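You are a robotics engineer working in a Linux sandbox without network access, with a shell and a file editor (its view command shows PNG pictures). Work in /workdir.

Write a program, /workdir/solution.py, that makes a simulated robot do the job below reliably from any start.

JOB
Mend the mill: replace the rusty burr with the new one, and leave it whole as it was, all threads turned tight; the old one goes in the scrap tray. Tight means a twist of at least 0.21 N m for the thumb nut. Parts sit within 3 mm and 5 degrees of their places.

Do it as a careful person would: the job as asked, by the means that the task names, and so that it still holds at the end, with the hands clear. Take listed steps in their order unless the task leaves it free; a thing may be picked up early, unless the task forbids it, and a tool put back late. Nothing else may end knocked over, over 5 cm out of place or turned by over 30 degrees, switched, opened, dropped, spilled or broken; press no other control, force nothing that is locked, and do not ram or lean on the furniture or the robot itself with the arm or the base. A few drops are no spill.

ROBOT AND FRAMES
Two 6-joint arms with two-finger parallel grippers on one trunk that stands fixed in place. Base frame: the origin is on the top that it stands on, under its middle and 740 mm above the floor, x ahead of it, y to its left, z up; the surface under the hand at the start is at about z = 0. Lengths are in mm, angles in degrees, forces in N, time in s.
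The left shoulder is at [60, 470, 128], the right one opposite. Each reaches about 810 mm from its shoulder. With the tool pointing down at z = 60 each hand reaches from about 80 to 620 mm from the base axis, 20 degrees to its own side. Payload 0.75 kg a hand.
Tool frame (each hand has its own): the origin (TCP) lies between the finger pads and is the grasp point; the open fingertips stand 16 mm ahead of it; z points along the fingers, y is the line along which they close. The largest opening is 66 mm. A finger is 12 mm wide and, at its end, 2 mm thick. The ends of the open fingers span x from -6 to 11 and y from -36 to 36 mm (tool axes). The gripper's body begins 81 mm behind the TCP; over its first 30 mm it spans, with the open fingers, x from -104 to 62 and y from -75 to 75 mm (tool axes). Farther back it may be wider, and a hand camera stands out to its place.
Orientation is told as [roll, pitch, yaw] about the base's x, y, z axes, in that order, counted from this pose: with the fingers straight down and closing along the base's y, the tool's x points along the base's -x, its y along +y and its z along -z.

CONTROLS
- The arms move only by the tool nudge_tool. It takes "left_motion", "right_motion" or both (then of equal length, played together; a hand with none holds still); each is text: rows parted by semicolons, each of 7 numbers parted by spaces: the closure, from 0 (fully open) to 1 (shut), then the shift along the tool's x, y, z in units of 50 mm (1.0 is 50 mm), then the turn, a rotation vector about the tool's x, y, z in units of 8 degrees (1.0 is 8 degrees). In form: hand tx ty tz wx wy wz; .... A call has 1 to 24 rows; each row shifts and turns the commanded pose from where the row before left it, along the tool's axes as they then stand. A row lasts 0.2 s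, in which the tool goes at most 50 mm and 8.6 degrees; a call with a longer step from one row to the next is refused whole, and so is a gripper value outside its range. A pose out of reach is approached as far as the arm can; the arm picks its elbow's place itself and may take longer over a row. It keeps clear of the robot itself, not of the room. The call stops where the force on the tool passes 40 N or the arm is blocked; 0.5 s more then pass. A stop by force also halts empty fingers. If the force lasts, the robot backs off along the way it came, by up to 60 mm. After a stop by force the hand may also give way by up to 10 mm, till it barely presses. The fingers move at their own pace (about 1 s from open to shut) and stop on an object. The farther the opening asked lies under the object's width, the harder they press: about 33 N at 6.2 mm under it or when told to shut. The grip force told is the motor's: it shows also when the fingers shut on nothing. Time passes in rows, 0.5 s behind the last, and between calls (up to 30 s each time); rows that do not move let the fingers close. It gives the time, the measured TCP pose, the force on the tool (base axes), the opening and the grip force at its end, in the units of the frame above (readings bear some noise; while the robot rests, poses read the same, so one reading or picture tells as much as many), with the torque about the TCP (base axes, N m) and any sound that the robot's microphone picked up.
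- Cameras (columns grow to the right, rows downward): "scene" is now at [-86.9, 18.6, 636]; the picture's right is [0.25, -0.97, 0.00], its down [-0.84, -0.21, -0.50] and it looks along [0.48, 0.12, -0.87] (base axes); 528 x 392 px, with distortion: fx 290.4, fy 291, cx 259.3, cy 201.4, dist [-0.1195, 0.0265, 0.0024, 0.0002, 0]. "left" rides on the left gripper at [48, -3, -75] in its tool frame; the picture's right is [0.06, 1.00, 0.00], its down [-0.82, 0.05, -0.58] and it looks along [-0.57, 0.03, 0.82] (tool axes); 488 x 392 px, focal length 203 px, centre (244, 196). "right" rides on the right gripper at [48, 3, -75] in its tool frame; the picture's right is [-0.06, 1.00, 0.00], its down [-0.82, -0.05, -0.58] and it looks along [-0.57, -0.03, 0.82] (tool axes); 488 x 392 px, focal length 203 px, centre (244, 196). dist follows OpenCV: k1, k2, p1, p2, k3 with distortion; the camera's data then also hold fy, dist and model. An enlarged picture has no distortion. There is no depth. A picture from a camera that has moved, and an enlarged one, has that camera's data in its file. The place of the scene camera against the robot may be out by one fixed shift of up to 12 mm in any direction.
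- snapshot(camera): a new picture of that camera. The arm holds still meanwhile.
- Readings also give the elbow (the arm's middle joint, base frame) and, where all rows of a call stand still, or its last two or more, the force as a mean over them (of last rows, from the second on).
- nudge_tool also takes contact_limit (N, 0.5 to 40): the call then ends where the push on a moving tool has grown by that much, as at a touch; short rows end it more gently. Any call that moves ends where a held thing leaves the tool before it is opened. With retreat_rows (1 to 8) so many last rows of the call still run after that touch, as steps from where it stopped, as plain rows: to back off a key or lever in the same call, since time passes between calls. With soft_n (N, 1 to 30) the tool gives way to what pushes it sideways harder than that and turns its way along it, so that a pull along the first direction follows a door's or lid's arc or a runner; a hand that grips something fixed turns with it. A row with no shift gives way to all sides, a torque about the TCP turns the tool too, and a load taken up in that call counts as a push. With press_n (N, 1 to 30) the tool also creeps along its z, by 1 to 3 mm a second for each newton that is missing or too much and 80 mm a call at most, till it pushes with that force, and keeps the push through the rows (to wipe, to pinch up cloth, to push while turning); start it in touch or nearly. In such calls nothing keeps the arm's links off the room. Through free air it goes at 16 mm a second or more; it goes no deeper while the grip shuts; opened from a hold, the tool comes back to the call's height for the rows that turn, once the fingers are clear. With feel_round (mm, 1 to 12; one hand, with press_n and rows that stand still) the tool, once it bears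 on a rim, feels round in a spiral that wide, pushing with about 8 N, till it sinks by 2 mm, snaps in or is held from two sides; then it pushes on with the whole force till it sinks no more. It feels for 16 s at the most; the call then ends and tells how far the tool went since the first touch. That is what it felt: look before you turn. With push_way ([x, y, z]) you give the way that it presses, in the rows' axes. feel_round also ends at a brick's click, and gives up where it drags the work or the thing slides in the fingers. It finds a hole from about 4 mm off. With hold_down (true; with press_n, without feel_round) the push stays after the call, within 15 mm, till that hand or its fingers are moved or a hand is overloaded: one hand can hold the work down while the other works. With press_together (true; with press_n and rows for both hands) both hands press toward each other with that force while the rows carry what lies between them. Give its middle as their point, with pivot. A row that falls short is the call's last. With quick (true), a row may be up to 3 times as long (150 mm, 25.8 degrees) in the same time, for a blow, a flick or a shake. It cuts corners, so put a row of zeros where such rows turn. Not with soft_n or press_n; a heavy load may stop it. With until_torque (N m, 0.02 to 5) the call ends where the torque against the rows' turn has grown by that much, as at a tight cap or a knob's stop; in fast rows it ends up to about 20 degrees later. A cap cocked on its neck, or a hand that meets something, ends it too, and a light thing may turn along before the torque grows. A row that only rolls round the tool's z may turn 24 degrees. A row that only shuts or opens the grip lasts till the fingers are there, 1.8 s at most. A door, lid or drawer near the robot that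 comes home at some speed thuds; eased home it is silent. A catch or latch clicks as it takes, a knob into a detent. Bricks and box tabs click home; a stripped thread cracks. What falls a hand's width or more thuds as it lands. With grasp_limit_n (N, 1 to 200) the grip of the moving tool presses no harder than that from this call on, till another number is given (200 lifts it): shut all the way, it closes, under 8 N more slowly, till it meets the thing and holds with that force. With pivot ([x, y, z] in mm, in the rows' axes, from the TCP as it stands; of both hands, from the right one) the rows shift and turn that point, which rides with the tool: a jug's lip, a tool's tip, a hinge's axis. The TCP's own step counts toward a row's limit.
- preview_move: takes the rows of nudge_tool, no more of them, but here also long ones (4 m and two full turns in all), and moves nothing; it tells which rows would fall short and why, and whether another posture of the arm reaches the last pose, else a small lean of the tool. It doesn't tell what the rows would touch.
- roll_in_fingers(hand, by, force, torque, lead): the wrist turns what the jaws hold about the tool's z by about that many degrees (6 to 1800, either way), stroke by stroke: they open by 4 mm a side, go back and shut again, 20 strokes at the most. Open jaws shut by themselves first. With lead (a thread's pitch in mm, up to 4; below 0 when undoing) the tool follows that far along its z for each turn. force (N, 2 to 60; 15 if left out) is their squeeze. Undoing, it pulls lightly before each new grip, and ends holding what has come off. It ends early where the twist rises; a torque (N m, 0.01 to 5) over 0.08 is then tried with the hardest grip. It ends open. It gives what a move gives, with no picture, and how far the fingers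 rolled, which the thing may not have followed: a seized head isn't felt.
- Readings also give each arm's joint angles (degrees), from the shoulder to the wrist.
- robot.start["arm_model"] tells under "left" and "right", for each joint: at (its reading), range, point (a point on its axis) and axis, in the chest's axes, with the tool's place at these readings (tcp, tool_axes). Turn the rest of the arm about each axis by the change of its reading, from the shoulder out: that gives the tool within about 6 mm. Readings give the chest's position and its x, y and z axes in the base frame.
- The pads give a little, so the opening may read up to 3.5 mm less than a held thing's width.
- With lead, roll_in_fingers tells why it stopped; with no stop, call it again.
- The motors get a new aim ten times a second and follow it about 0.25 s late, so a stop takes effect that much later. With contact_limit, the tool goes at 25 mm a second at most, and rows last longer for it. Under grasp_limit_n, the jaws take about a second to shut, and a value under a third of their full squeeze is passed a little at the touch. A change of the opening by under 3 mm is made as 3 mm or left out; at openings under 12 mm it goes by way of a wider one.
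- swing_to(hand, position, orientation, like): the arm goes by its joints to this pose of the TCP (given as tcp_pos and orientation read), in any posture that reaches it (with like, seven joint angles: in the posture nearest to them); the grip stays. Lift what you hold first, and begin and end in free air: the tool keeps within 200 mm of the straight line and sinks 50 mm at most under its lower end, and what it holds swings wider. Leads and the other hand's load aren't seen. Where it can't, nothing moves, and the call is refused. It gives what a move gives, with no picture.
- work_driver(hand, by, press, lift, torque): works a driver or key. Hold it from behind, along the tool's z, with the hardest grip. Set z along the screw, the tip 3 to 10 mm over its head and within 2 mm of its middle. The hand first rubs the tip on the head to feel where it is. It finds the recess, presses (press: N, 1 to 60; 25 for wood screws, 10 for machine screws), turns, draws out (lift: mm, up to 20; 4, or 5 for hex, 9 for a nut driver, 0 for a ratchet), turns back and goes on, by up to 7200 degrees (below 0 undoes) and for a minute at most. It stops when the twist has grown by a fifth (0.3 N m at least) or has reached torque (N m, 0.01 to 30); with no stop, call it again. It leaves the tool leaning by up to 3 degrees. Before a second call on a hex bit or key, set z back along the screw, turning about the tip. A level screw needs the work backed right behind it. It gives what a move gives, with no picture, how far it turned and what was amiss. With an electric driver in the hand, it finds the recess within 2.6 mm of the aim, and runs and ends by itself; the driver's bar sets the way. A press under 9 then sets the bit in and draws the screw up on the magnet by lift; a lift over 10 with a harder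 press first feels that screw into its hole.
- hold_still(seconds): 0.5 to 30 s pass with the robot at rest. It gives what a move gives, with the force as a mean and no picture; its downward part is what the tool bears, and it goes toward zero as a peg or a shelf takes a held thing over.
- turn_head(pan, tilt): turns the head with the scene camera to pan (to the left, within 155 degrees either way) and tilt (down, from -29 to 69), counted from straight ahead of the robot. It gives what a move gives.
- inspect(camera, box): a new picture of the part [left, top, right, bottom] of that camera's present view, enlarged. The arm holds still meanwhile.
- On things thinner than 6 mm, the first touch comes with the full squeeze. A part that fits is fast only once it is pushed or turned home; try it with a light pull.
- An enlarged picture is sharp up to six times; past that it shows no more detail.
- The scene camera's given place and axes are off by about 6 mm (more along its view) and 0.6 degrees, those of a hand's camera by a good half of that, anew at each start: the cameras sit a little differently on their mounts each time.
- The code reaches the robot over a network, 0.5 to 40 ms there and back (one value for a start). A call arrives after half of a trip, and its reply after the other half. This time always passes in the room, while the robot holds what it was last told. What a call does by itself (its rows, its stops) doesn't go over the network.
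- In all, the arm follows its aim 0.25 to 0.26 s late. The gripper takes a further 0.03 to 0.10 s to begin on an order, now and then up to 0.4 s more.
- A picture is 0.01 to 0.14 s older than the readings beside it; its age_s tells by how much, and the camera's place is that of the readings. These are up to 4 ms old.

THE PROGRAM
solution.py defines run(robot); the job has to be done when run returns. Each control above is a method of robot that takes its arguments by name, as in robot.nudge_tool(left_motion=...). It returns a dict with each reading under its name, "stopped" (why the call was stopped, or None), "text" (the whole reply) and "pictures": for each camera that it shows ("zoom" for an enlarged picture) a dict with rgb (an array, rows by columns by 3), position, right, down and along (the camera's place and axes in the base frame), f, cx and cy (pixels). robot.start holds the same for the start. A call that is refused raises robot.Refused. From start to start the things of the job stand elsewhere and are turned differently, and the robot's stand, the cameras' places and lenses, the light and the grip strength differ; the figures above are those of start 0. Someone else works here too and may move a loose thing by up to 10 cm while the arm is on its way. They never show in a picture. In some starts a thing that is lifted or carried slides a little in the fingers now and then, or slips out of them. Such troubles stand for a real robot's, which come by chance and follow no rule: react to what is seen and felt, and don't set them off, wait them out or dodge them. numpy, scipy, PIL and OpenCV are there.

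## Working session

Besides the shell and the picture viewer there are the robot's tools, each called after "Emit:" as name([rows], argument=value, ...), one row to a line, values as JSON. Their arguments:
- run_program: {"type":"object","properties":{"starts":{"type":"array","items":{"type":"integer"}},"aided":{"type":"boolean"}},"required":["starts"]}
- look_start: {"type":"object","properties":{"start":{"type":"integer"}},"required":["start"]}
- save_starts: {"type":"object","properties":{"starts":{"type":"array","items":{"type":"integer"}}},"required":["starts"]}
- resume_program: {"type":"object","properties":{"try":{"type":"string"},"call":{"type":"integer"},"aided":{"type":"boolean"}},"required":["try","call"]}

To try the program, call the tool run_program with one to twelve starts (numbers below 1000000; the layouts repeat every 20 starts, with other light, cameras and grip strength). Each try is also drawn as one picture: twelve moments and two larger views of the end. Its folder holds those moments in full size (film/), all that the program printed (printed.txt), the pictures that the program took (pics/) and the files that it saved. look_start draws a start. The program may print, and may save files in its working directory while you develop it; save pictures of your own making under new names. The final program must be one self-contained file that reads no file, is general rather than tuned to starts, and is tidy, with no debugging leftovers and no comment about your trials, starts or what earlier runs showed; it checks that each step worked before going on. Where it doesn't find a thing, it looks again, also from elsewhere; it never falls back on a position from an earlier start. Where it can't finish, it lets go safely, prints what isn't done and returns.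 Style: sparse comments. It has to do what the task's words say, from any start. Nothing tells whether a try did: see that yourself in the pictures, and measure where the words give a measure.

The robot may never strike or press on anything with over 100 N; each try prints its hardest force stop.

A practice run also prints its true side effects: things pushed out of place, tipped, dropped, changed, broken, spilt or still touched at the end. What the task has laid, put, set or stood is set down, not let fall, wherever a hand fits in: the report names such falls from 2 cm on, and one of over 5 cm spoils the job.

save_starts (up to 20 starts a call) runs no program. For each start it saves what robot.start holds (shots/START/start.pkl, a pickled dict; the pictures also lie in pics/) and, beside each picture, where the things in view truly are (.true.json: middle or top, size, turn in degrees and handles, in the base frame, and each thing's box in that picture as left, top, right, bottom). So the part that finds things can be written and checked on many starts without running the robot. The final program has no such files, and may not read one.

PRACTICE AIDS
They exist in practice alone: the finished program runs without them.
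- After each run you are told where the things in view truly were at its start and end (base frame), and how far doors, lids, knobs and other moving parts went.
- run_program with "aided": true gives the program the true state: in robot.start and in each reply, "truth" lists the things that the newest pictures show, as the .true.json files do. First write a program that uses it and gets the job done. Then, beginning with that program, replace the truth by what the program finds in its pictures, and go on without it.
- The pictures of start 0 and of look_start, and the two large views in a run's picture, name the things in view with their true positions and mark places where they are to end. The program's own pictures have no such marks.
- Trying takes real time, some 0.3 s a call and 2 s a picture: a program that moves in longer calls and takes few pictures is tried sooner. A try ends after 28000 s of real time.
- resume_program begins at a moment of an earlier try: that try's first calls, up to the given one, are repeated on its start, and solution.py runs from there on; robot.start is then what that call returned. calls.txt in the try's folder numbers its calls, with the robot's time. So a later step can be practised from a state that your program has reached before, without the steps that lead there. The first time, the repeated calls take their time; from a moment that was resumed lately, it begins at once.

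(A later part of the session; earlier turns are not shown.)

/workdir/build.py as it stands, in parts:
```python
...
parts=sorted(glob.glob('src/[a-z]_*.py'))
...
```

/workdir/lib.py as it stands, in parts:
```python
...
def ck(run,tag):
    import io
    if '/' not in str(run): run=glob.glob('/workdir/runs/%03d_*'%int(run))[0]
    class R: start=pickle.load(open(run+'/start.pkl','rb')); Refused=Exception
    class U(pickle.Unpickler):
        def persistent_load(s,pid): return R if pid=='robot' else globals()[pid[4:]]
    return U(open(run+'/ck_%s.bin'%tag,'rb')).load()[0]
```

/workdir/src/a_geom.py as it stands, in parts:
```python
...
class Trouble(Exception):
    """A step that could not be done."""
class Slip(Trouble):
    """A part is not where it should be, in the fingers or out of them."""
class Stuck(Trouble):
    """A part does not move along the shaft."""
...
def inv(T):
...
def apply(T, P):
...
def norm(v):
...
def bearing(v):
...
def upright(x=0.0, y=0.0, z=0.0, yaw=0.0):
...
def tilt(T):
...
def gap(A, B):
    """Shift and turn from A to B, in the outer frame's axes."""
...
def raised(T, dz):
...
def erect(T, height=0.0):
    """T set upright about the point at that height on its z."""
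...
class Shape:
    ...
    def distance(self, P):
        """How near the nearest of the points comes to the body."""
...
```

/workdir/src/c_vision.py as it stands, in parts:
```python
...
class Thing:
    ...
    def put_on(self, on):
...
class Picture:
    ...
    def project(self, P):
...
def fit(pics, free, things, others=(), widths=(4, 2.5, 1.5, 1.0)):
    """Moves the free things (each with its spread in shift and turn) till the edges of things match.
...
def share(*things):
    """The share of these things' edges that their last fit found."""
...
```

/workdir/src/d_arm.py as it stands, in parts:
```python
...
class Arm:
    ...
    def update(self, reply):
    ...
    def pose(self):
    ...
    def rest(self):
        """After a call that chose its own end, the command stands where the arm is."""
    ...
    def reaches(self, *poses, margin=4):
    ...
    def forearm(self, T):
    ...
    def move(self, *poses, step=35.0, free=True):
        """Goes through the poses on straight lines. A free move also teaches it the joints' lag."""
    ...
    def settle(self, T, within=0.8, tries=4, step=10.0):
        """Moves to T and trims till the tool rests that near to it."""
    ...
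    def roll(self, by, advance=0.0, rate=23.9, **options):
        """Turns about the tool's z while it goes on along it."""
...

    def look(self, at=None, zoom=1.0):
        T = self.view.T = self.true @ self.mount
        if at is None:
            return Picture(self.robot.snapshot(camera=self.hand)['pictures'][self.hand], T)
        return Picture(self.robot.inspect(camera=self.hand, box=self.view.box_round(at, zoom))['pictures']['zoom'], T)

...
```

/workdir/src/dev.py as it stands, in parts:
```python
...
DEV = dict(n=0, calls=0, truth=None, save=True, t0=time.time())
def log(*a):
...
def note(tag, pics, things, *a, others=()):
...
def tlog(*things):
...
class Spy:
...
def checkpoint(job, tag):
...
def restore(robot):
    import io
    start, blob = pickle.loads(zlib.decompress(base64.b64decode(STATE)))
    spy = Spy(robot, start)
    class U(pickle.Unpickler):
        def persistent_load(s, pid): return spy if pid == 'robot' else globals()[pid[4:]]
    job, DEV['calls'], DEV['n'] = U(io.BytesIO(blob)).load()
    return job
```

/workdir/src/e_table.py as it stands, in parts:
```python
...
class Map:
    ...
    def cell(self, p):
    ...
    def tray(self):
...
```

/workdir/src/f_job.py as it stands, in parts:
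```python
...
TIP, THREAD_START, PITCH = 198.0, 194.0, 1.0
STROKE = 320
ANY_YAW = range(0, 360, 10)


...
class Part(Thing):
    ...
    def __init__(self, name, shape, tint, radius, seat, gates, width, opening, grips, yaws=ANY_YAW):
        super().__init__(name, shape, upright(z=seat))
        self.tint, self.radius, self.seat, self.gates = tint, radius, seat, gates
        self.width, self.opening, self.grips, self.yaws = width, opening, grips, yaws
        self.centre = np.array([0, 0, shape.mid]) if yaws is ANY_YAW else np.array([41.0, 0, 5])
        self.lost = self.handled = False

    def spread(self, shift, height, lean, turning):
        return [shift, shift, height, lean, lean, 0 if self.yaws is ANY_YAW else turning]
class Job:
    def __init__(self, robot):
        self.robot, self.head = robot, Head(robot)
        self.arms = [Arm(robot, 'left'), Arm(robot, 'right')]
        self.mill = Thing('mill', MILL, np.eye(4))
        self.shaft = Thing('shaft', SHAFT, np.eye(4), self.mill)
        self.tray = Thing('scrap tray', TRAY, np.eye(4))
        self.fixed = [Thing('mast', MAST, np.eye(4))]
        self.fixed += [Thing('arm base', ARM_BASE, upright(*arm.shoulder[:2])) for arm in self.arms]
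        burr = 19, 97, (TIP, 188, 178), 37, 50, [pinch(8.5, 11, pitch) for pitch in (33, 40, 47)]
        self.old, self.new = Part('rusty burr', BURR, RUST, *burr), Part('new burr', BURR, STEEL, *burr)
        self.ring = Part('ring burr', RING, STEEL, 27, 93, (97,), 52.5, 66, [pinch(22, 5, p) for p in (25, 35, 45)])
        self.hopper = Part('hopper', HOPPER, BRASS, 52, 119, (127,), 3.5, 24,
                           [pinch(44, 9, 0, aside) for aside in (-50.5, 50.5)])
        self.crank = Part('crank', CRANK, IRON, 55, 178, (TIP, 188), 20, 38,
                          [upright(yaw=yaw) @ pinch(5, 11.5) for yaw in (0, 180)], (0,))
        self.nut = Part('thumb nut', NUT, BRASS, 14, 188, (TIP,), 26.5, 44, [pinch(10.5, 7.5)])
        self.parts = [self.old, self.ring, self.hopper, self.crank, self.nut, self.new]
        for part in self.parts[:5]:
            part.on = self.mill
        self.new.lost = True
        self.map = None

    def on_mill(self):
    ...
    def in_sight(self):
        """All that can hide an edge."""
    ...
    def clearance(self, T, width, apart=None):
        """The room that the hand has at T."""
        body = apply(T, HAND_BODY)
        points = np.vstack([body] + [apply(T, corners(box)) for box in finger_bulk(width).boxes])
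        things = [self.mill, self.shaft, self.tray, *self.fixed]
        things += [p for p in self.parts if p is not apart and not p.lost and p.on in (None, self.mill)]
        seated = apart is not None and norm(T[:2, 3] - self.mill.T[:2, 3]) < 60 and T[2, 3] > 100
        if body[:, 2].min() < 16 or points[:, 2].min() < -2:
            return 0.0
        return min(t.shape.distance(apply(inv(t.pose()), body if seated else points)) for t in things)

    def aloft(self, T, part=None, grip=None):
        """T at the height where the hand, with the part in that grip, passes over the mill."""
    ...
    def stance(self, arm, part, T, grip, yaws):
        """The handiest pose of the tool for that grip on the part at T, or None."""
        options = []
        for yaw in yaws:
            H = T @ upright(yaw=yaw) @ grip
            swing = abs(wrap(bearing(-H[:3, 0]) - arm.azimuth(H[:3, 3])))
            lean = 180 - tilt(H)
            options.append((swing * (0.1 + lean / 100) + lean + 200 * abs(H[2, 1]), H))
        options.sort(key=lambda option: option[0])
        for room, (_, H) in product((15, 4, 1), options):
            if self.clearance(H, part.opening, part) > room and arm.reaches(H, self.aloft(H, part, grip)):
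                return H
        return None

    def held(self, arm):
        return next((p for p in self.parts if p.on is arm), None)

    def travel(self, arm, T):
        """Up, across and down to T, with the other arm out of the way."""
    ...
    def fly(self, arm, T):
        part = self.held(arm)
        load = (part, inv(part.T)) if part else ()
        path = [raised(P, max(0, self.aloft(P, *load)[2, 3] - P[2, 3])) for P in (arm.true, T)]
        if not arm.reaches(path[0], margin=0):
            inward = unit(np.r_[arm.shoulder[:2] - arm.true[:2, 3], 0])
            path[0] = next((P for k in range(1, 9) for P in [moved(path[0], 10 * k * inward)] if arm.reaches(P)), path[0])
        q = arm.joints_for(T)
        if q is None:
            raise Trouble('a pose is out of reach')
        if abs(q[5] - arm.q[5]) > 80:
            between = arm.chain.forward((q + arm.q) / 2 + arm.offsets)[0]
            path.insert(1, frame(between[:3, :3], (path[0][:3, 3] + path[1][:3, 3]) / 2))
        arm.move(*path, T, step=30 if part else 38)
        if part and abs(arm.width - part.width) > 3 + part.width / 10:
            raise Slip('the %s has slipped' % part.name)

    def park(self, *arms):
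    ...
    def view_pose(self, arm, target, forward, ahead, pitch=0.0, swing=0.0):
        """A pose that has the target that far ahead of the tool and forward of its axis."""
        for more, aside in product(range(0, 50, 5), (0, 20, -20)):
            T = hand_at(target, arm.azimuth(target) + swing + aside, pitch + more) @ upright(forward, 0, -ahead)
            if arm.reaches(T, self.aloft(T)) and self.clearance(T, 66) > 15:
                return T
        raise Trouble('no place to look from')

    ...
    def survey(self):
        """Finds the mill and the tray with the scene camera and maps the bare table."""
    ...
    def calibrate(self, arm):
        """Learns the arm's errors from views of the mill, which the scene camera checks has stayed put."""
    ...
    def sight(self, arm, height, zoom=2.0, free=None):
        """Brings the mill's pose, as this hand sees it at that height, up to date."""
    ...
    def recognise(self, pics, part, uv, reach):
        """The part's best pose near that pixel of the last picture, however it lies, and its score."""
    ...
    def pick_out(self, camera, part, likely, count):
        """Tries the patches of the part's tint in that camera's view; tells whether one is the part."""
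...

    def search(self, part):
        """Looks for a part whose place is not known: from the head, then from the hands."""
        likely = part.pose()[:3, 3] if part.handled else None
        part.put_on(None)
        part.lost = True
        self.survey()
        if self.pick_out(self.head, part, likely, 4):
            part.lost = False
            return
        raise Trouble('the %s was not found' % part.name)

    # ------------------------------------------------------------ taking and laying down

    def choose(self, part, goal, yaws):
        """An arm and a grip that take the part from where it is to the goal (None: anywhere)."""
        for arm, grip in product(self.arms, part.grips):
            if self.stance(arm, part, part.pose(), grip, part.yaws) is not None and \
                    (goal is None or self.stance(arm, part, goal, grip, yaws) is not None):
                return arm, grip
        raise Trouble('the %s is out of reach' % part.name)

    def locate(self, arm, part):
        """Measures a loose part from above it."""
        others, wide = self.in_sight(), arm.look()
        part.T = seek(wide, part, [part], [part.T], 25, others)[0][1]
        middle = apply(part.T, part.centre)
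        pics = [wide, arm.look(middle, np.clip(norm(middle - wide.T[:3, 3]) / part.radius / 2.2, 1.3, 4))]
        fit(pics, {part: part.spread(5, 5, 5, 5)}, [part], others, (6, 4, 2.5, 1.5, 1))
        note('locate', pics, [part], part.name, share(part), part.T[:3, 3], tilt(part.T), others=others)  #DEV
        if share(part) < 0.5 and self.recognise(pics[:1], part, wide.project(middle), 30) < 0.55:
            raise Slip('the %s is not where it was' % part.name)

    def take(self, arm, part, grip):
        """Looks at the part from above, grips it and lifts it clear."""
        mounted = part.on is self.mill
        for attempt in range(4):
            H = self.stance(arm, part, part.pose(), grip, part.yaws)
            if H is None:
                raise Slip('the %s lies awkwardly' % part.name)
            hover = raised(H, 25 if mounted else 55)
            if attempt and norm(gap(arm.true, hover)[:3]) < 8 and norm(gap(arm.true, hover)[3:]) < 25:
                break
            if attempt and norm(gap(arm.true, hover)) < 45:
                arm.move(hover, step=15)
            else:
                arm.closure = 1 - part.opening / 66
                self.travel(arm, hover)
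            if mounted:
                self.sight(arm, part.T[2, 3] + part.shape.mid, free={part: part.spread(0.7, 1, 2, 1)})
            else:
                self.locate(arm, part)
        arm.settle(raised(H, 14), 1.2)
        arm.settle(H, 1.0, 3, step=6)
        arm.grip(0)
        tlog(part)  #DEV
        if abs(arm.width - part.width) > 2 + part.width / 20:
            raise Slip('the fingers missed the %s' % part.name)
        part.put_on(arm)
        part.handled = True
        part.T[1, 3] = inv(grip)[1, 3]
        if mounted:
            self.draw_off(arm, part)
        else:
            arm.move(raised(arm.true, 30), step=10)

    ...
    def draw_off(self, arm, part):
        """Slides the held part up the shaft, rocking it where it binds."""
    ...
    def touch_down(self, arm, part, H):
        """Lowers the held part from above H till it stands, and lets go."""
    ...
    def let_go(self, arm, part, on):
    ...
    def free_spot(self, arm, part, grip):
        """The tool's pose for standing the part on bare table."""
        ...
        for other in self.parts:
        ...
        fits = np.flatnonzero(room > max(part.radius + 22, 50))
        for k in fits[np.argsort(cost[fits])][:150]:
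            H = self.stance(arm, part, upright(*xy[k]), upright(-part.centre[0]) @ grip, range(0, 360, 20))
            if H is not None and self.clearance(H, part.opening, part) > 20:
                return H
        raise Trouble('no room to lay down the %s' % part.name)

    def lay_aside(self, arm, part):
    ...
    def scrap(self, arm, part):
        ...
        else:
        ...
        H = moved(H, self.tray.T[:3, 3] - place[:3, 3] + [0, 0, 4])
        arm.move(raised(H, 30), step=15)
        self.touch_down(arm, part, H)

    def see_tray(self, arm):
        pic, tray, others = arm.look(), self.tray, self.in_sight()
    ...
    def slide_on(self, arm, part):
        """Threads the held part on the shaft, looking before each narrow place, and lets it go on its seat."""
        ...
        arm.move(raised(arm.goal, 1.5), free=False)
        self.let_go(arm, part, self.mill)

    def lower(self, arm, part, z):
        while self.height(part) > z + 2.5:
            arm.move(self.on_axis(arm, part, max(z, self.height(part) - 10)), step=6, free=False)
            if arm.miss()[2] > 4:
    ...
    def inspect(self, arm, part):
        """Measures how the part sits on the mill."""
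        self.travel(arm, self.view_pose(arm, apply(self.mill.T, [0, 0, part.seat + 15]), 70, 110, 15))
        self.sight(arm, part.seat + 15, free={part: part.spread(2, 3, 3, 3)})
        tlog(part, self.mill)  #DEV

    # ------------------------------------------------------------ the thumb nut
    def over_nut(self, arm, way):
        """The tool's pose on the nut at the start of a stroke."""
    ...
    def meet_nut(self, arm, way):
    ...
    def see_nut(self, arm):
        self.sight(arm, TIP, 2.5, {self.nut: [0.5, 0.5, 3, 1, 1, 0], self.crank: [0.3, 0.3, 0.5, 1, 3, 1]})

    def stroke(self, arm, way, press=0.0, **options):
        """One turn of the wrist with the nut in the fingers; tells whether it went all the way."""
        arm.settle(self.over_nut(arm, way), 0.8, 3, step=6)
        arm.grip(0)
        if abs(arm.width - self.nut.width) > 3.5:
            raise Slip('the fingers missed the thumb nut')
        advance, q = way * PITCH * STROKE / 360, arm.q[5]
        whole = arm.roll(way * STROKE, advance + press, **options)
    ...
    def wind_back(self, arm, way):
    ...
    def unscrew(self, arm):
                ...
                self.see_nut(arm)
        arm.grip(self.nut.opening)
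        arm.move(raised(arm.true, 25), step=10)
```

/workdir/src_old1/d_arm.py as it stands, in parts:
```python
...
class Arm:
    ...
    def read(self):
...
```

```bash
cd /workdir; python3 - <<'E'
p='src/f_job.py'; s=open(p).read()
def rep(a,b,n=1):
    global s
    assert s.count(a)==n,(a,s.count(a))
    s=s.replace(a,b)
rep("STROKE = 320\n","STROKE = 320\nTIGHT, AIM_TWIST, WRIST_FRICTION = 0.21, 0.29, 0.05\n")
rep("""        self.lost = self.handled = False

""","""        self.lost = self.handled = self.balked = False

    def seated(self):
        lean = 8 if self.name == 'crank' else 5
        return (norm(self.T[:2, 3]) < 2.7 and -4 < self.T[2, 3] - self.seat < self.play and tilt(self.T) < lean
                and (self.yaws is ANY_YAW or abs(bearing(self.T[:3, 0])) < 10))

""")
rep("""        self.width, self.opening, self.grips, self.yaws = width, opening, grips, yaws
""","""        self.width, self.opening, self.grips, self.yaws = width, opening, grips, yaws
        self.play = 2.8
""")
rep("""        self.parts = [self.old, self.ring, self.hopper, self.crank, self.nut, self.new]
        for part in self.parts[:5]:
            part.on = self.mill
        self.new.lost = True
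        self.map = None
""","""        self.nut.play = THREAD_START + 2.8 - self.nut.seat
        self.parts = [self.old, self.new, self.ring, self.hopper, self.crank, self.nut]
        for part in self.parts:
            part.on = self.mill
        self.new.on, self.new.lost = None, True
        self.threaded = self.tight = True
        self.checked, self.map, self.part = False, None, None
""")
rep("""        things += [p for p in self.parts if p is not apart and not p.lost and p.on in (None, self.mill)]
""","""        things += [p for p in self.parts if p is not apart and not p.lost and p.on not in self.arms]
""")
rep("""        for room, (_, H) in product((15, 4, 1), options):
            if self.clearance(H, part.opening, part) > room and arm.reaches(H, self.aloft(H, part, grip)):
                return H
        return None
""","""        for room, (_, H) in product((15, 4, 1), options):
            if self.clearance(H, part.opening, part) > room and self.within_reach(arm, H, part, grip):
                return H
        return None

    def within_reach(self, arm, T, *load):
        return arm.reaches(T, self.aloft(T, *load)) and all(
            t.shape.distance(apply(inv(t.pose()), arm.forearm(T))) > 55 for t in self.on_mill() + self.fixed[:1])
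""")
rep("""        if part and abs(arm.width - part.width) > 3 + part.width / 10:
            raise Slip('the %s has slipped' % part.name)
""","""        if part and arm.width < 1.2:
            raise Slip('the %s has slipped out' % part.name)
""")
rep("if arm.reaches(T, self.aloft(T)) and self.clearance(T, 66) > 15:","if self.clearance(T, 66) > 15 and self.within_reach(arm, T):")
rep("""    def search(self, part):
        \"\"\"Looks for a part whose place is not known: from the head, then from the hands.\"\"\"
        likely = part.pose()[:3, 3] if part.handled else None
        part.put_on(None)
        part.lost = True
        self.survey()
        if self.pick_out(self.head, part, likely, 4):
            part.lost = False
            return
        raise Trouble('the %s was not found' % part.name)
""","""    def search(self, part):
        \"\"\"Looks for a part whose place is not known: from the head, then from the hands.\"\"\"
        likely = part.pose()[:3, 3] if part.handled else None
        part.put_on(None)
        self.survey()
        if part is self.old and self.in_tray(part) or any(
                self.pick_out(camera, part, likely, count) for camera, count in self.lookouts()):
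            part.lost = False
            self.attach(part)
        else:
            raise Trouble('the %s was not found' % part.name)

    def in_tray(self, part):
        middle = apply(self.tray.T, [0, 0, 18])
        pic = self.head.look(middle, 6)
        return self.recognise([pic], part, pic.project(middle), 110) > 0.6

    def lookouts(self):
        \"\"\"Aims one camera after another at the table.\"\"\"
        yield self.head, 4
        for pan, down in ((35, 66), (-35, 66), (80, 66), (-80, 66), (0, 60)):
            self.robot.turn_head(pan=pan, tilt=down)
            yield self.head, 3
        for arm, (x, y) in product(self.arms, ((0, 0), (90, 0), (0, 130), (0, -130), (-130, 0), (60, 300), (60, -300))):
            try:
                self.calibrate(arm)
                self.travel(arm, self.view_pose(arm, self.mill.T[:3, 3] + [x, y, 0], 20, 270, 10))
            except Trouble:
                continue
            yield arm, 3

    def attach(self, part):
        \"\"\"Notes whether a part that was found is round the shaft or in the tray.\"\"\"
        middle = apply(part.pose(), [0, 0, part.shape.mid])
        at_mill, at_tray = apply(inv(self.mill.T), middle), apply(inv(self.tray.T), middle)
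        bore = min(r for r, _ in part.shape.profile or [(4, 0)])
        if norm(at_mill[:2]) < bore + 3 and tilt(part.pose()) < 30:
            part.put_on(self.mill)
        elif part is self.old and (np.abs(at_tray) < [48, 38, 30]).all():
            part.put_on(self.tray)
""")
rep("""        \"\"\"An arm and a grip that take the part from where it is to the goal (None: anywhere).\"\"\"
        for arm, grip in product(self.arms, part.grips):
            if self.stance(arm, part, part.pose(), grip, part.yaws) is not None and \\
                    (goal is None or self.stance(arm, part, goal, grip, yaws) is not None):
                return arm, grip
        raise Trouble('the %s is out of reach' % part.name)
""","""        \"\"\"An arm and a grip that take the part from where it is, if possible all the way to the goal.\"\"\"
        for goal, arm, grip in product((goal, None), self.arms, part.grips):
            if self.stance(arm, part, part.pose(), grip, part.yaws) is not None and \\
                    (goal is None or self.stance(arm, part, goal, grip, yaws) is not None):
                return arm, grip
        raise Trouble('the %s is out of reach' % part.name)
""")
rep("def choose(self, part, goal, yaws):","def choose(self, part, goal):")
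rep("self.stance(arm, part, goal, grip, yaws) is not None","self.stance(arm, part, goal, grip, part.yaws) is not None")
rep("""            hover = raised(H, 25 if mounted else 55)
""","""            hover = raised(H, 25 if mounted else 55)
            if mounted and not attempt:
                hover[2, 3] = max(hover[2, 3], self.aloft(hover)[2, 3])
""")
rep("""            raise Slip('the fingers missed the %s' % part.name)
        part.put_on(arm)
        part.handled = True
""","""            raise Slip('the fingers missed the %s' % part.name)
        part.put_on(arm)
        part.handled, part.balked = True, False
""")
rep("""            if H is not None and self.clearance(H, part.opening, part) > 20:
                return H
""","""            if H is not None and self.clearance(H, part.opening, part) > 20 and all(
                    self.map.room[self.map.cell(p)] > 6 for p in apply(H, [[-110, y, -81] for y in (-75, 0, 75)])):
                return H
""")
rep("for k in fits[np.argsort(cost[fits])][:150]:","for k in fits[np.argsort(cost[fits])][:400]:")
rep("""        arm.move(raised(H, 30), step=15)
        self.touch_down(arm, part, H)
""","""        arm.move(raised(H, 30), step=15)
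        self.touch_down(arm, part, H)
        self.attach(part)
""")
rep("""        self.let_go(arm, part, self.mill)

""","""        self.let_go(arm, part, self.mill)
        if not self.inspect(arm, part):
            raise Slip('the %s is not on the shaft' % part.name)

""")
rep("""        \"\"\"Measures how the part sits on the mill.\"\"\"
        self.travel(arm, self.view_pose(arm, apply(self.mill.T, [0, 0, part.seat + 15]), 70, 110, 15))
        self.sight(arm, part.seat + 15, free={part: part.spread(2, 3, 3, 3)})
        tlog(part, self.mill)  #DEV
""","""        \"\"\"Measures where the part is on the shaft; tells whether it is there at all.\"\"\"
        part.on, part.lost = self.mill, True
        self.travel(arm, self.view_pose(arm, apply(self.mill.T, [0, 0, part.seat + 15]), 70, 110, 15))
        others, best = self.in_sight(), (0.0, part.T)
        self.sight(arm, part.seat + 15, 1.3)
        pics = [arm.look(apply(self.mill.T, [0, 0, part.seat + 15]), 2.0 if part.radius < 30 else 1.3)]
        heights = (THREAD_START, part.seat, TIP) if part is self.nut else (part.seat, *part.gates)
        for z, yaw in product(heights, [0] if part.yaws is ANY_YAW else range(0, 360, 10)):
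            part.T = upright(z=z, yaw=yaw)
            fit(pics, {part: part.spread(2, 2, 4, 4)}, [part], others, (5, 3, 2, 1.3, 1))
            best = max(best, (share(part), part.T), key=lambda b: b[0])
            if best[0] > 0.7:
                break
        part.T, part.lost = best[1], best[0] < 0.5
        note('inspect', pics, [part], part.name, best[0], gap(np.eye(4), part.T), part.seated(), others=others)  #DEV
        tlog(part, self.mill)  #DEV
        return not part.lost
""")
rep("""        arm.grip(self.nut.opening)
        arm.move(raised(arm.true, 25), step=10)""","""        self.threaded = False
        self.leave_nut(arm)

    def leave_nut(self, arm):
        arm.grip(self.nut.opening)
        arm.move(raised(arm.true, 25), step=10)

    def screw_on(self, arm):
        nut = self.nut
        self.meet_nut(arm, 1)
        self.threaded = True
        for _ in range(14):
            z = nut.T[2, 3] - self.crank.T[2, 3] + self.crank.seat
            press, rate = (1.5 if z > THREAD_START - 1.5 else 0), (8 if z < nut.seat + 1.6 else 23.9)
            if not self.stroke(arm, 1, press, rate=rate, until_torque=0.1):
                self.wind_back(arm, 0)
                self.see_nut(arm)
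                if nut.T[2, 3] - self.crank.T[2, 3] + self.crank.seat > nut.seat + 3:
                    self.unscrew(arm)
                    raise Stuck('the thumb nut binds on its thread')
                if self.tighten(arm):
                    self.tight = True
                    return self.leave_nut(arm)
            self.wind_back(arm, 1)
            self.see_nut(arm)
        raise Stuck('the thumb nut does not come tight')

    def tighten(self, arm):
        \"\"\"Turns the nut in small steps till the wrist feels it tight, short of where the pads would slip.\"\"\"
        self.grip_nut(arm, 0)
        twists = []
        while len(twists) < 24 and sum(t > 0.2 for t in twists) < 7:
            arm.roll(2)
            twists.append(-np.mean([arm.feel() for _ in range(2)]) - WRIST_FRICTION)
            log('tighten', arm.q[5], twists[-1], arm.width)  #DEV
            tlog(self.nut, self.mill)  #DEV
            if min(twists[-2:]) > AIM_TWIST:
                break
        return max(twists) > TIGHT + 0.03

    # ------------------------------------------------------------ the order of the work

    def kept(self):
        \"\"\"The parts that are on the mill as they should end.\"\"\"
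        kept = []
        for part, wanted in zip(self.on_mill()[2:], self.parts[1:]):
            if part is not wanted or not part.seated():
                break
            kept.append(part)
        return kept

    def goal(self, part):
        \"\"\"Where the part goes next; None is the bare table.\"\"\"
        if part is self.old:
            return raised(self.tray.T, 4)
        below = [p for p in self.on_mill()[2:] if p is not part]
        ready = below == self.kept()[:len(below)] and part is self.parts[1 + len(below)] and self.old.on is self.tray
        return self.mill.T @ upright(z=part.seat) if ready and not part.balked else None

    def fetch(self, part):
        self.part = part
        arm, grip = self.choose(part, self.goal(part))
        self.calibrate(arm)
        self.take(arm, part, grip)

    def deliver(self, arm, part):
        self.part, goal = part, self.goal(part)
        if goal is None or self.stance(arm, part, goal, inv(part.T), part.yaws) is None:
            self.lay_aside(arm, part)
        elif part is self.old:
            self.scrap(arm, part)
        else:
            self.slide_on(arm, part)

    def work_nut(self, work):
        self.part, self.tight = self.nut, False
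        for arm in self.arms:
            if self.within_reach(arm, raised(self.over_nut(arm, 0), 22)):
                self.calibrate(arm)
                return work(arm)
        raise Trouble('the thumb nut is out of reach')

    def step(self):
        \"\"\"Does the next thing that is needed; tells whether there was one.\"\"\"
        stack, kept = self.on_mill()[2:], self.kept()
        held = [p for p in self.parts if p.on in self.arms]
        lost = [p for p in self.parts if p.lost]
        self.part = None
        if held:
            self.deliver(held[0].on, held[0])
        elif lost:
            self.search(lost[0])
        elif stack != kept and self.threaded:
            self.work_nut(self.unscrew)
        elif stack != kept:
            self.fetch(stack[-1])
        elif self.old.on is not self.tray:
            self.fetch(self.old)
        elif self.nut not in kept:
            self.part = part = self.parts[1 + len(kept)]
            part.balked = False
            self.fetch(part)
        elif not self.tight:
            self.work_nut(self.screw_on)
        elif not self.checked:
            self.checked = self.old.lost = True
        else:
            return False
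        return True

    def recover(self, trouble):
        \"\"\"Gets the hand clear and finds out how things stand.\"\"\"
        part = self.part
        for arm in self.arms:
            arm.rest()
            held = self.held(arm)
            if held and arm.width > 1.2 and not isinstance(trouble, Slip):
                held.balked = not isinstance(trouble, Astray)
                if norm(held.pose()[:2, 3] - self.mill.T[:2, 3]) < 8:
                    self.draw_off(arm, held)
            elif part and (held or norm(arm.true[:3, 3] - part.pose()[:3, 3]) < 150):
                near = norm(part.pose()[:2, 3] - self.mill.T[:2, 3]) < 60
                part.put_on(None)
                arm.grip(max(arm.width, min(arm.width + 14, part.opening)))
                arm.move(raised(arm.true, 30), step=10)
                if near:
                    self.inspect(arm, part)
                else:
                    part.lost = True
        if isinstance(trouble, Astray):
            self.survey()

    def mend(self):
        self.survey()
        troubles = []
        for _ in range(150):
            try:
                if troubles and troubles[-1]:
                    self.recover(troubles[-1])
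                    troubles.append(None)
                checkpoint(self, 'step%d' % DEV['calls'])  #DEV
                if not self.step():
                    return
            except Trouble as trouble:
                print(trouble)
                log('TROUBLE', type(trouble).__name__, trouble, self.part and self.part.name)  #DEV
                tlog(*self.parts, self.mill)  #DEV
                troubles.append(trouble)
                if [str(t) for t in troubles].count(str(trouble)) > (1 if type(trouble) is Trouble else 5):
                    return

    def finish(self):
        \"\"\"Sets down what is still held, takes the hands away and tells what is not done.\"\"\"
        for arm in self.arms:
            try:
                if self.held(arm):
                    self.lay_aside(arm, self.held(arm))
                arm.grip(max(arm.width, min(arm.width + 14, 66)))
                self.park(arm)
            except Trouble as trouble:
                print(trouble)
        undone = ['the %s is not in its place' % p.name for p in self.parts[1:] if p not in self.kept()]
        undone += ['the thumb nut is not tight'] * (not self.tight)
        undone += ['the rusty burr is not seen in the scrap tray'] * (self.old.on is not self.tray)
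        print('Not done: ' + '; '.join(undone) if undone else 'The mill is mended.')


def run(robot):
    job = Job(robot)
    try:
        job.mend()
    except Trouble as trouble:
        print(trouble)
    job.finish()""")
rep("""        arm.settle(self.over_nut(arm, way), 0.8, 3, step=6)
        arm.grip(0)
        if abs(arm.width - self.nut.width) > 3.5:
            raise Slip('the fingers missed the thumb nut')
        advance""","""        self.grip_nut(arm, way)
        advance""")
rep("""    def stroke(self""","""    def grip_nut(self, arm, way):
        arm.settle(self.over_nut(arm, way), 0.8, 3, step=6)
        arm.grip(0)
        if abs(arm.width - self.nut.width) > 3.5:
            raise Slip('the fingers missed the thumb nut')

    def stroke(self""")
s+="\n"
open(p,'w').write(s)
p='src/d_arm.py'; s=open(p).read()
rep("""    def look(self, at=None, zoom=1.0):
        T = self""","""    def feel(self):
        self.update(self.robot.hold_still(seconds=0.5))
        return self.twist

    def look(self, at=None, zoom=1.0):
        T = self""")
open(p,'w').write(s)
E
cat > exp/main.py <<'E'
_run=run
def run(robot):
    if 'STATE' in globals():
        j=restore(robot); j.survey0=j.survey; Job.first=True
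        sv=Job.survey
        def once(self): Job.survey=sv
        Job.survey=once
        try: j.mend()
        except Trouble as t: print(t)
        j.finish()
    else: _run(Spy(robot))
E
sed -i "s/; j.survey0=j.survey; Job.first=True//" exp/main.py; python3 build.py exp/main.py; grep -n "def checkpoint" -A10 src/dev.py | head -12; ls -la runs/027_start1/ck_old.bin
```

```text
52:def checkpoint(job, tag):
53-    import io
54-    for v in [a.view for a in job.arms] + [job.head.view]: v.maps = {}; v.img = None
55-    m = job.map
56-    if m is not None: m.hue = m.colour = m.light = None; m.xy = m.xy.astype(np.float32)
57-    b = io.BytesIO(); Pk(b).dump((job, DEV['calls'], DEV['n']))
58-    open('ck_%s.bin' % tag.replace(' ', '_'), 'wb').write(b.getvalue())
59-    if DEV.get('start') is None:
60-        DEV['start'] = 1; pickle.dump(job.robot.start, open('start.pkl', 'wb'))
61-    log('CHECKPOINT', tag, 'real %.0f' % (time.time() - DEV['t0']))
62-def restore(robot):
-rw-r--r-- 1 agent agent 4219624 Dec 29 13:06 runs/027_start1/ck_old.bin
```

```bash
cd /workdir; df -h . | tail -1; python3 - <<'E'
p='src/f_job.py'; s=open(p).read()
def rep(a,b,n=1):
    global s
    assert s.count(a)==n,(a,s.count(a))
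    s=s.replace(a,b)
rep("""    def mend(self):
        self.survey()
""","""    def mend(self):
""")
rep("""        part = self.part
        for arm in self.arms:
            arm.rest()
            held = self.held(arm)
            if held and arm.width > 1.2 and not isinstance(trouble, Slip):
                held.balked = not isinstance(trouble, Astray)
""","""        if isinstance(trouble, Astray):
            return self.survey()
        part = self.part
        for arm in self.arms:
            arm.rest()
            held = self.held(arm)
            if held and arm.width > 1.2 and not isinstance(trouble, Slip):
                held.balked = True
""")
rep("""                    part.lost = True
        if isinstance(trouble, Astray):
            self.survey()
""","""                    part.lost = True
""")
rep("""                    part.put_on(self.mill)
                    raise Stuck""","""                    part.put_on(self.mill)
                    self.threaded = part is self.nut
                    raise Stuck""")
rep("elif stack != kept and self.threaded:","elif stack != kept and self.nut in stack and self.threaded:")
rep("self.crank: [0.3, 0.3, 0.5, 1, 3, 1]}","self.crank: [0.1, 0.1, 0, 1, 3, 1]}")
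rep("z = nut.T[2, 3] - self.crank.T[2, 3] + self.crank.seat\n","z = nut.T[2, 3]\n")
rep("if nut.T[2, 3] - self.crank.T[2, 3] + self.crank.seat > nut.seat + 3:","if nut.T[2, 3] > nut.seat + 3:")
rep("(8 if z < nut.seat + 1.6 else 23.9)","(10 if z < nut.seat + 1.6 else 23.9)")
rep("""        tlog(part, self.mill)  #DEV
        return not part.lost
""","""        tlog(part, self.mill)  #DEV
        if part.seated() and part is not self.nut:
            part.T = part.T if part is self.crank else erect(part.T, part.shape.mid)
            part.T[2, 3] = part.seat
        return not part.lost
""")
open(p,'w').write(s)
p='src/dev.py'; s=open(p).read()
rep(".write(b.getvalue())",".write(zlib.compress(b.getvalue(), 1))")
rep("U(io.BytesIO(blob))","U(io.BytesIO(zlib.decompress(blob)))")
open(p,'w').write(s)
p='lib.py'; s=open(p).read()
rep("U(open(run+'/ck_%s.bin'%tag,'rb'))","U(io.BytesIO(zlib.decompress(open(run+'/ck_%s.bin'%tag,'rb').read())))")
open(p,'w').write(s)
E
cat > exp/main.py <<'E'
_run=run
def run(robot):
    if 'STATE' in globals():
        j=restore(robot); j.mend(); j.finish()
    else: _run(Spy(robot))
E
python3 - <<'E'
p='/workdir/src/f_job.py'; s=open(p).read()
s=s.replace("""    try:
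        job.mend()
    except Trouble as trouble:
        print(trouble)
    job.finish()""","""    job.mend()
    job.finish()""")
open(p,'w').write(s)
E
python3 build.py exp/main.py
```

```text
/dev/vda        252G  2.0G   80G   3% /
```

Emit:
run_program(starts=[0,2,5,12], aided=true)

```text
start 0: the program ran to its end; ended at 829 s after 602 calls; force stops 0; side effects: none; picture: runs/029_start0/film.png
truly, at the start (base frame, mm): coffee mill middle [216.0, 131.0, 99.0], turned -82.0 degrees; new burr middle [223.0, 348.0, 23.0], turned 4.0 degrees; ring burr middle [216.0, 131.0, 110.0], turned -82.0 degrees; bean hopper middle [216.0, 131.0, 145.0], turned -82.0 degrees; mill crank middle [222.0, 89.0, 196.0], turned -82.0 degrees; thumb nut middle [216.0, 131.0, 196.0], turned -82.0 degrees; rusty burr middle [216.0, 131.0, 111.0], turned -82.0 degrees; mill scrap top [301.0, -48.0, 4.0], turned -77.0 degrees; small yellow t-shirt middle [298.0, -461.0, 32.0], its own corners (two of the hem, then the upper outer ends) [[219.0, -465.0, 1.0], [291.0, -457.0, 1.0], [347.0, -559.0, 1.0], [243.0, -384.0, 1.0]], the middle of its top edge [382.0, -484.0, 5.0], 21% lying open; spare part board middle [252.0, 314.0, 5.0], turned -102.0 degrees; coffee mill leaflet middle [548.0, 131.0, 133.0], turned -95.0 degrees
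truly, at the end (base frame, mm): coffee mill middle [216.0, 131.0, 99.0], turned -82.0 degrees; new burr middle [216.0, 132.0, 111.0], turned -94.0 degrees; ring burr middle [216.0, 132.0, 110.0], turned -72.0 degrees; bean hopper middle [216.0, 132.0, 145.0], turned -83.0 degrees; mill crank middle [221.0, 89.0, 196.0], turned -83.0 degrees; thumb nut middle [216.0, 131.0, 196.0], turned -2.0 degrees; rusty burr middle [301.0, -46.0, 18.0], turned -140.0 degrees; mill scrap top [301.0, -48.0, 4.0], turned -77.0 degrees; small yellow t-shirt middle [298.0, -461.0, 32.0], its own corners (two of the hem, then the upper outer ends) [[219.0, -465.0, 1.0], [291.0, -457.0, 1.0], [347.0, -559.0, 1.0], [243.0, -384.0, 1.0]], the middle of its top edge [382.0, -484.0, 5.0], 21% lying open; spare part board middle [251.0, 315.0, 5.0], turned -102.0 degrees
the ring burr does not come off
solution.py:715: RuntimeWarning: overflow encountered in multiply
  return cv2.distanceTransform(mask.astype(np.uint8), cv2.DIST_L2, 5) * self.CELL
the new burr has caught on the shaft
the new burr does not come off
The mill is mended.

start 2: the program ran to its end; ended at 468 s after 343 calls; force stops 0; side effects: none; picture: runs/029_start2/film.png
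truly, at the start (base frame, mm): coffee mill middle [195.0, -5.0, 99.0], turned -64.0 degrees; new burr middle [351.0, 196.0, 20.0], turned -45.0 degrees; ring burr middle [195.0, -5.0, 110.0], turned -64.0 degrees; bean hopper middle [195.0, -5.0, 145.0], turned -64.0 degrees; mill crank middle [214.0, -43.0, 196.0], turned -64.0 degrees; thumb nut middle [195.0, -5.0, 196.0], turned -64.0 degrees; rusty burr middle [195.0, -5.0, 111.0], turned -64.0 degrees; mill scrap top [315.0, -190.0, 4.0], turned -90.0 degrees; scrap tray middle [315.0, -190.0, 12.0], turned -90.0 degrees; coffee mill leaflet middle [577.0, 3.0, 133.0], turned -102.0 degrees; spare part board middle [294.0, 220.0, 5.0], turned -90.0 degrees
truly, at the end (base frame, mm): coffee mill middle [195.0, -5.0, 99.0], turned -64.0 degrees; new burr middle [351.0, 196.0, 20.0], turned -45.0 degrees; ring burr middle [195.0, -4.0, 110.0], turned -61.0 degrees; bean hopper middle [400.0, -363.0, 26.0], turned -116.0 degrees; mill crank middle [134.0, -204.0, 18.0], turned 80.0 degrees; thumb nut middle [43.0, -175.0, 8.0], turned 31.0 degrees; rusty burr middle [195.0, -5.0, 111.0], turned -56.0 degrees; mill scrap top [315.0, -190.0, 4.0], turned -90.0 degrees; small yellow t-shirt middle [348.0, -561.0, 32.0], its own corners (two of the hem, then the upper outer ends) [[269.0, -565.0, 1.0], [341.0, -557.0, 1.0], [397.0, -659.0, 1.0], [293.0, -484.0, 1.0]], the middle of its top edge [432.0, -583.0, 5.0], 21% lying open; scrap tray middle [315.0, -190.0, 12.0], turned -90.0 degrees; spare part board middle [294.0, 220.0, 5.0], turned -90.0 degrees
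the ring burr does not come off
the ring burr does not come off
the ring burr does not come off
the ring burr does not come off
the ring burr does not come off
the ring burr does not come off
Not done: the new burr is not in its place; the ring burr is not in its place; the hopper is not in its place; the crank is not in its place; the thumb nut is not in its place; the thumb nut is not tight; the rusty burr is not seen in the scrap tray

start 5: the program ran to its end; ended at 683 s after 514 calls; force stops 0; side effects: none; picture: runs/029_start5/film.png
truly, at the start (base frame, mm): coffee mill middle [180.0, 75.0, 99.0], turned -95.0 degrees; new burr middle [229.0, 230.0, 23.0], turned -61.0 degrees; ring burr middle [180.0, 75.0, 110.0], turned -95.0 degrees; bean hopper middle [180.0, 75.0, 145.0], turned -95.0 degrees; mill crank middle [176.0, 32.0, 196.0], turned -95.0 degrees; thumb nut middle [180.0, 75.0, 196.0], turned -95.0 degrees; rusty burr middle [180.0, 75.0, 111.0], turned -95.0 degrees; mill scrap top [248.0, -124.0, 4.0], turned -95.0 degrees; scrap tray middle [248.0, -124.0, 12.0], turned -95.0 degrees; spare part board middle [264.0, 236.0, 5.0], turned -87.0 degrees; coffee mill leaflet middle [525.0, -85.0, 133.0], turned -101.0 degrees
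truly, at the end (base frame, mm): coffee mill middle [180.0, 75.0, 99.0], turned -95.0 degrees; new burr middle [229.0, 230.0, 23.0], turned -61.0 degrees; ring burr middle [364.0, 342.0, 17.0], turned -44.0 degrees; bean hopper middle [434.0, 240.0, 26.0], turned -56.0 degrees; mill crank middle [15.0, 242.0, 18.0], turned -100.0 degrees; thumb nut middle [-2.0, 140.0, 8.0], turned 155.0 degrees; rusty burr middle [180.0, 74.0, 111.0], turned -103.0 degrees; mill scrap top [248.0, -124.0, 4.0], turned -95.0 degrees; small yellow t-shirt middle [298.0, -561.0, 32.0], its own corners (two of the hem, then the upper outer ends) [[219.0, -565.0, 1.0], [291.0, -557.0, 1.0], [347.0, -659.0, 1.0], [243.0, -484.0, 1.0]], the middle of its top edge [382.0, -583.0, 5.0], 21% lying open; spare part board middle [264.0, 236.0, 5.0], turned -87.0 degrees; scrap tray middle [248.0, -124.0, 12.0], turned -95.0 degrees
the ring burr does not come off
the ring burr does not come off
the ring burr does not come off
the rusty burr does not come off
the rusty burr does not come off
the rusty burr does not come off
the rusty burr does not come off
the rusty burr does not come off
the rusty burr does not come off
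Not done: the new burr is not in its place; the ring burr is not in its place; the hopper is not in its place; the crank is not in its place; the thumb nut is not in its place; the thumb nut is not tight; the rusty burr is not seen in the scrap tray

start 12: the program ran to its end; ended at 454 s after 336 calls; force stops 0; side effects: none; picture: runs/029_start12/film.png
truly, at the start (base frame, mm): coffee mill middle [276.0, -26.0, 99.0], turned -92.0 degrees; new burr middle [341.0, 279.0, 20.0], turned 133.0 degrees; ring burr middle [276.0, -26.0, 110.0], turned -92.0 degrees; bean hopper middle [276.0, -26.0, 145.0], turned -92.0 degrees; mill crank middle [275.0, -69.0, 196.0], turned -92.0 degrees; thumb nut middle [276.0, -26.0, 196.0], turned -92.0 degrees; rusty burr middle [276.0, -26.0, 111.0], turned -92.0 degrees; mill scrap top [323.0, -183.0, 4.0], turned -91.0 degrees; scrap tray middle [323.0, -183.0, 12.0], turned -91.0 degrees; spare part board middle [302.0, 232.0, 5.0], turned -103.0 degrees; coffee mill leaflet middle [542.0, -29.0, 133.0], turned -76.0 degrees
truly, at the end (base frame, mm): coffee mill middle [276.0, -26.0, 99.0], turned -92.0 degrees; new burr middle [341.0, 279.0, 20.0], turned 133.0 degrees; ring burr middle [276.0, -25.0, 110.0], turned -95.0 degrees; bean hopper middle [386.0, -374.0, 26.0], turned -136.0 degrees; mill crank middle [144.0, -235.0, 18.0], turned 80.0 degrees; thumb nut middle [82.0, -146.0, 8.0], turned -41.0 degrees; rusty burr middle [276.0, -27.0, 111.0], turned -92.0 degrees; mill scrap top [323.0, -183.0, 4.0], turned -91.0 degrees; small yellow t-shirt middle [348.0, -561.0, 32.0], its own corners (two of the hem, then the upper outer ends) [[269.0, -565.0, 1.0], [341.0, -557.0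, 1.0], [397.0, -659.0, 1.0], [293.0, -484.0, 1.0]], the middle of its top edge [432.0, -583.0, 5.0], 21% lying open; spare part board middle [302.0, 232.0, 5.0], turned -103.0 degrees; scrap tray middle [323.0, -183.0, 12.0], turned -91.0 degrees
the ring burr does not come off
the ring burr does not come off
the ring burr does not come off
the ring burr does not come off
the ring burr does not come off
the ring burr does not come off
Not done: the new burr is not in its place; the ring burr is not in its place; the hopper is not in its place; the crank is not in its place; the thumb nut is not in its place; the thumb nut is not tight; the rusty burr is not seen in the scrap tray
```

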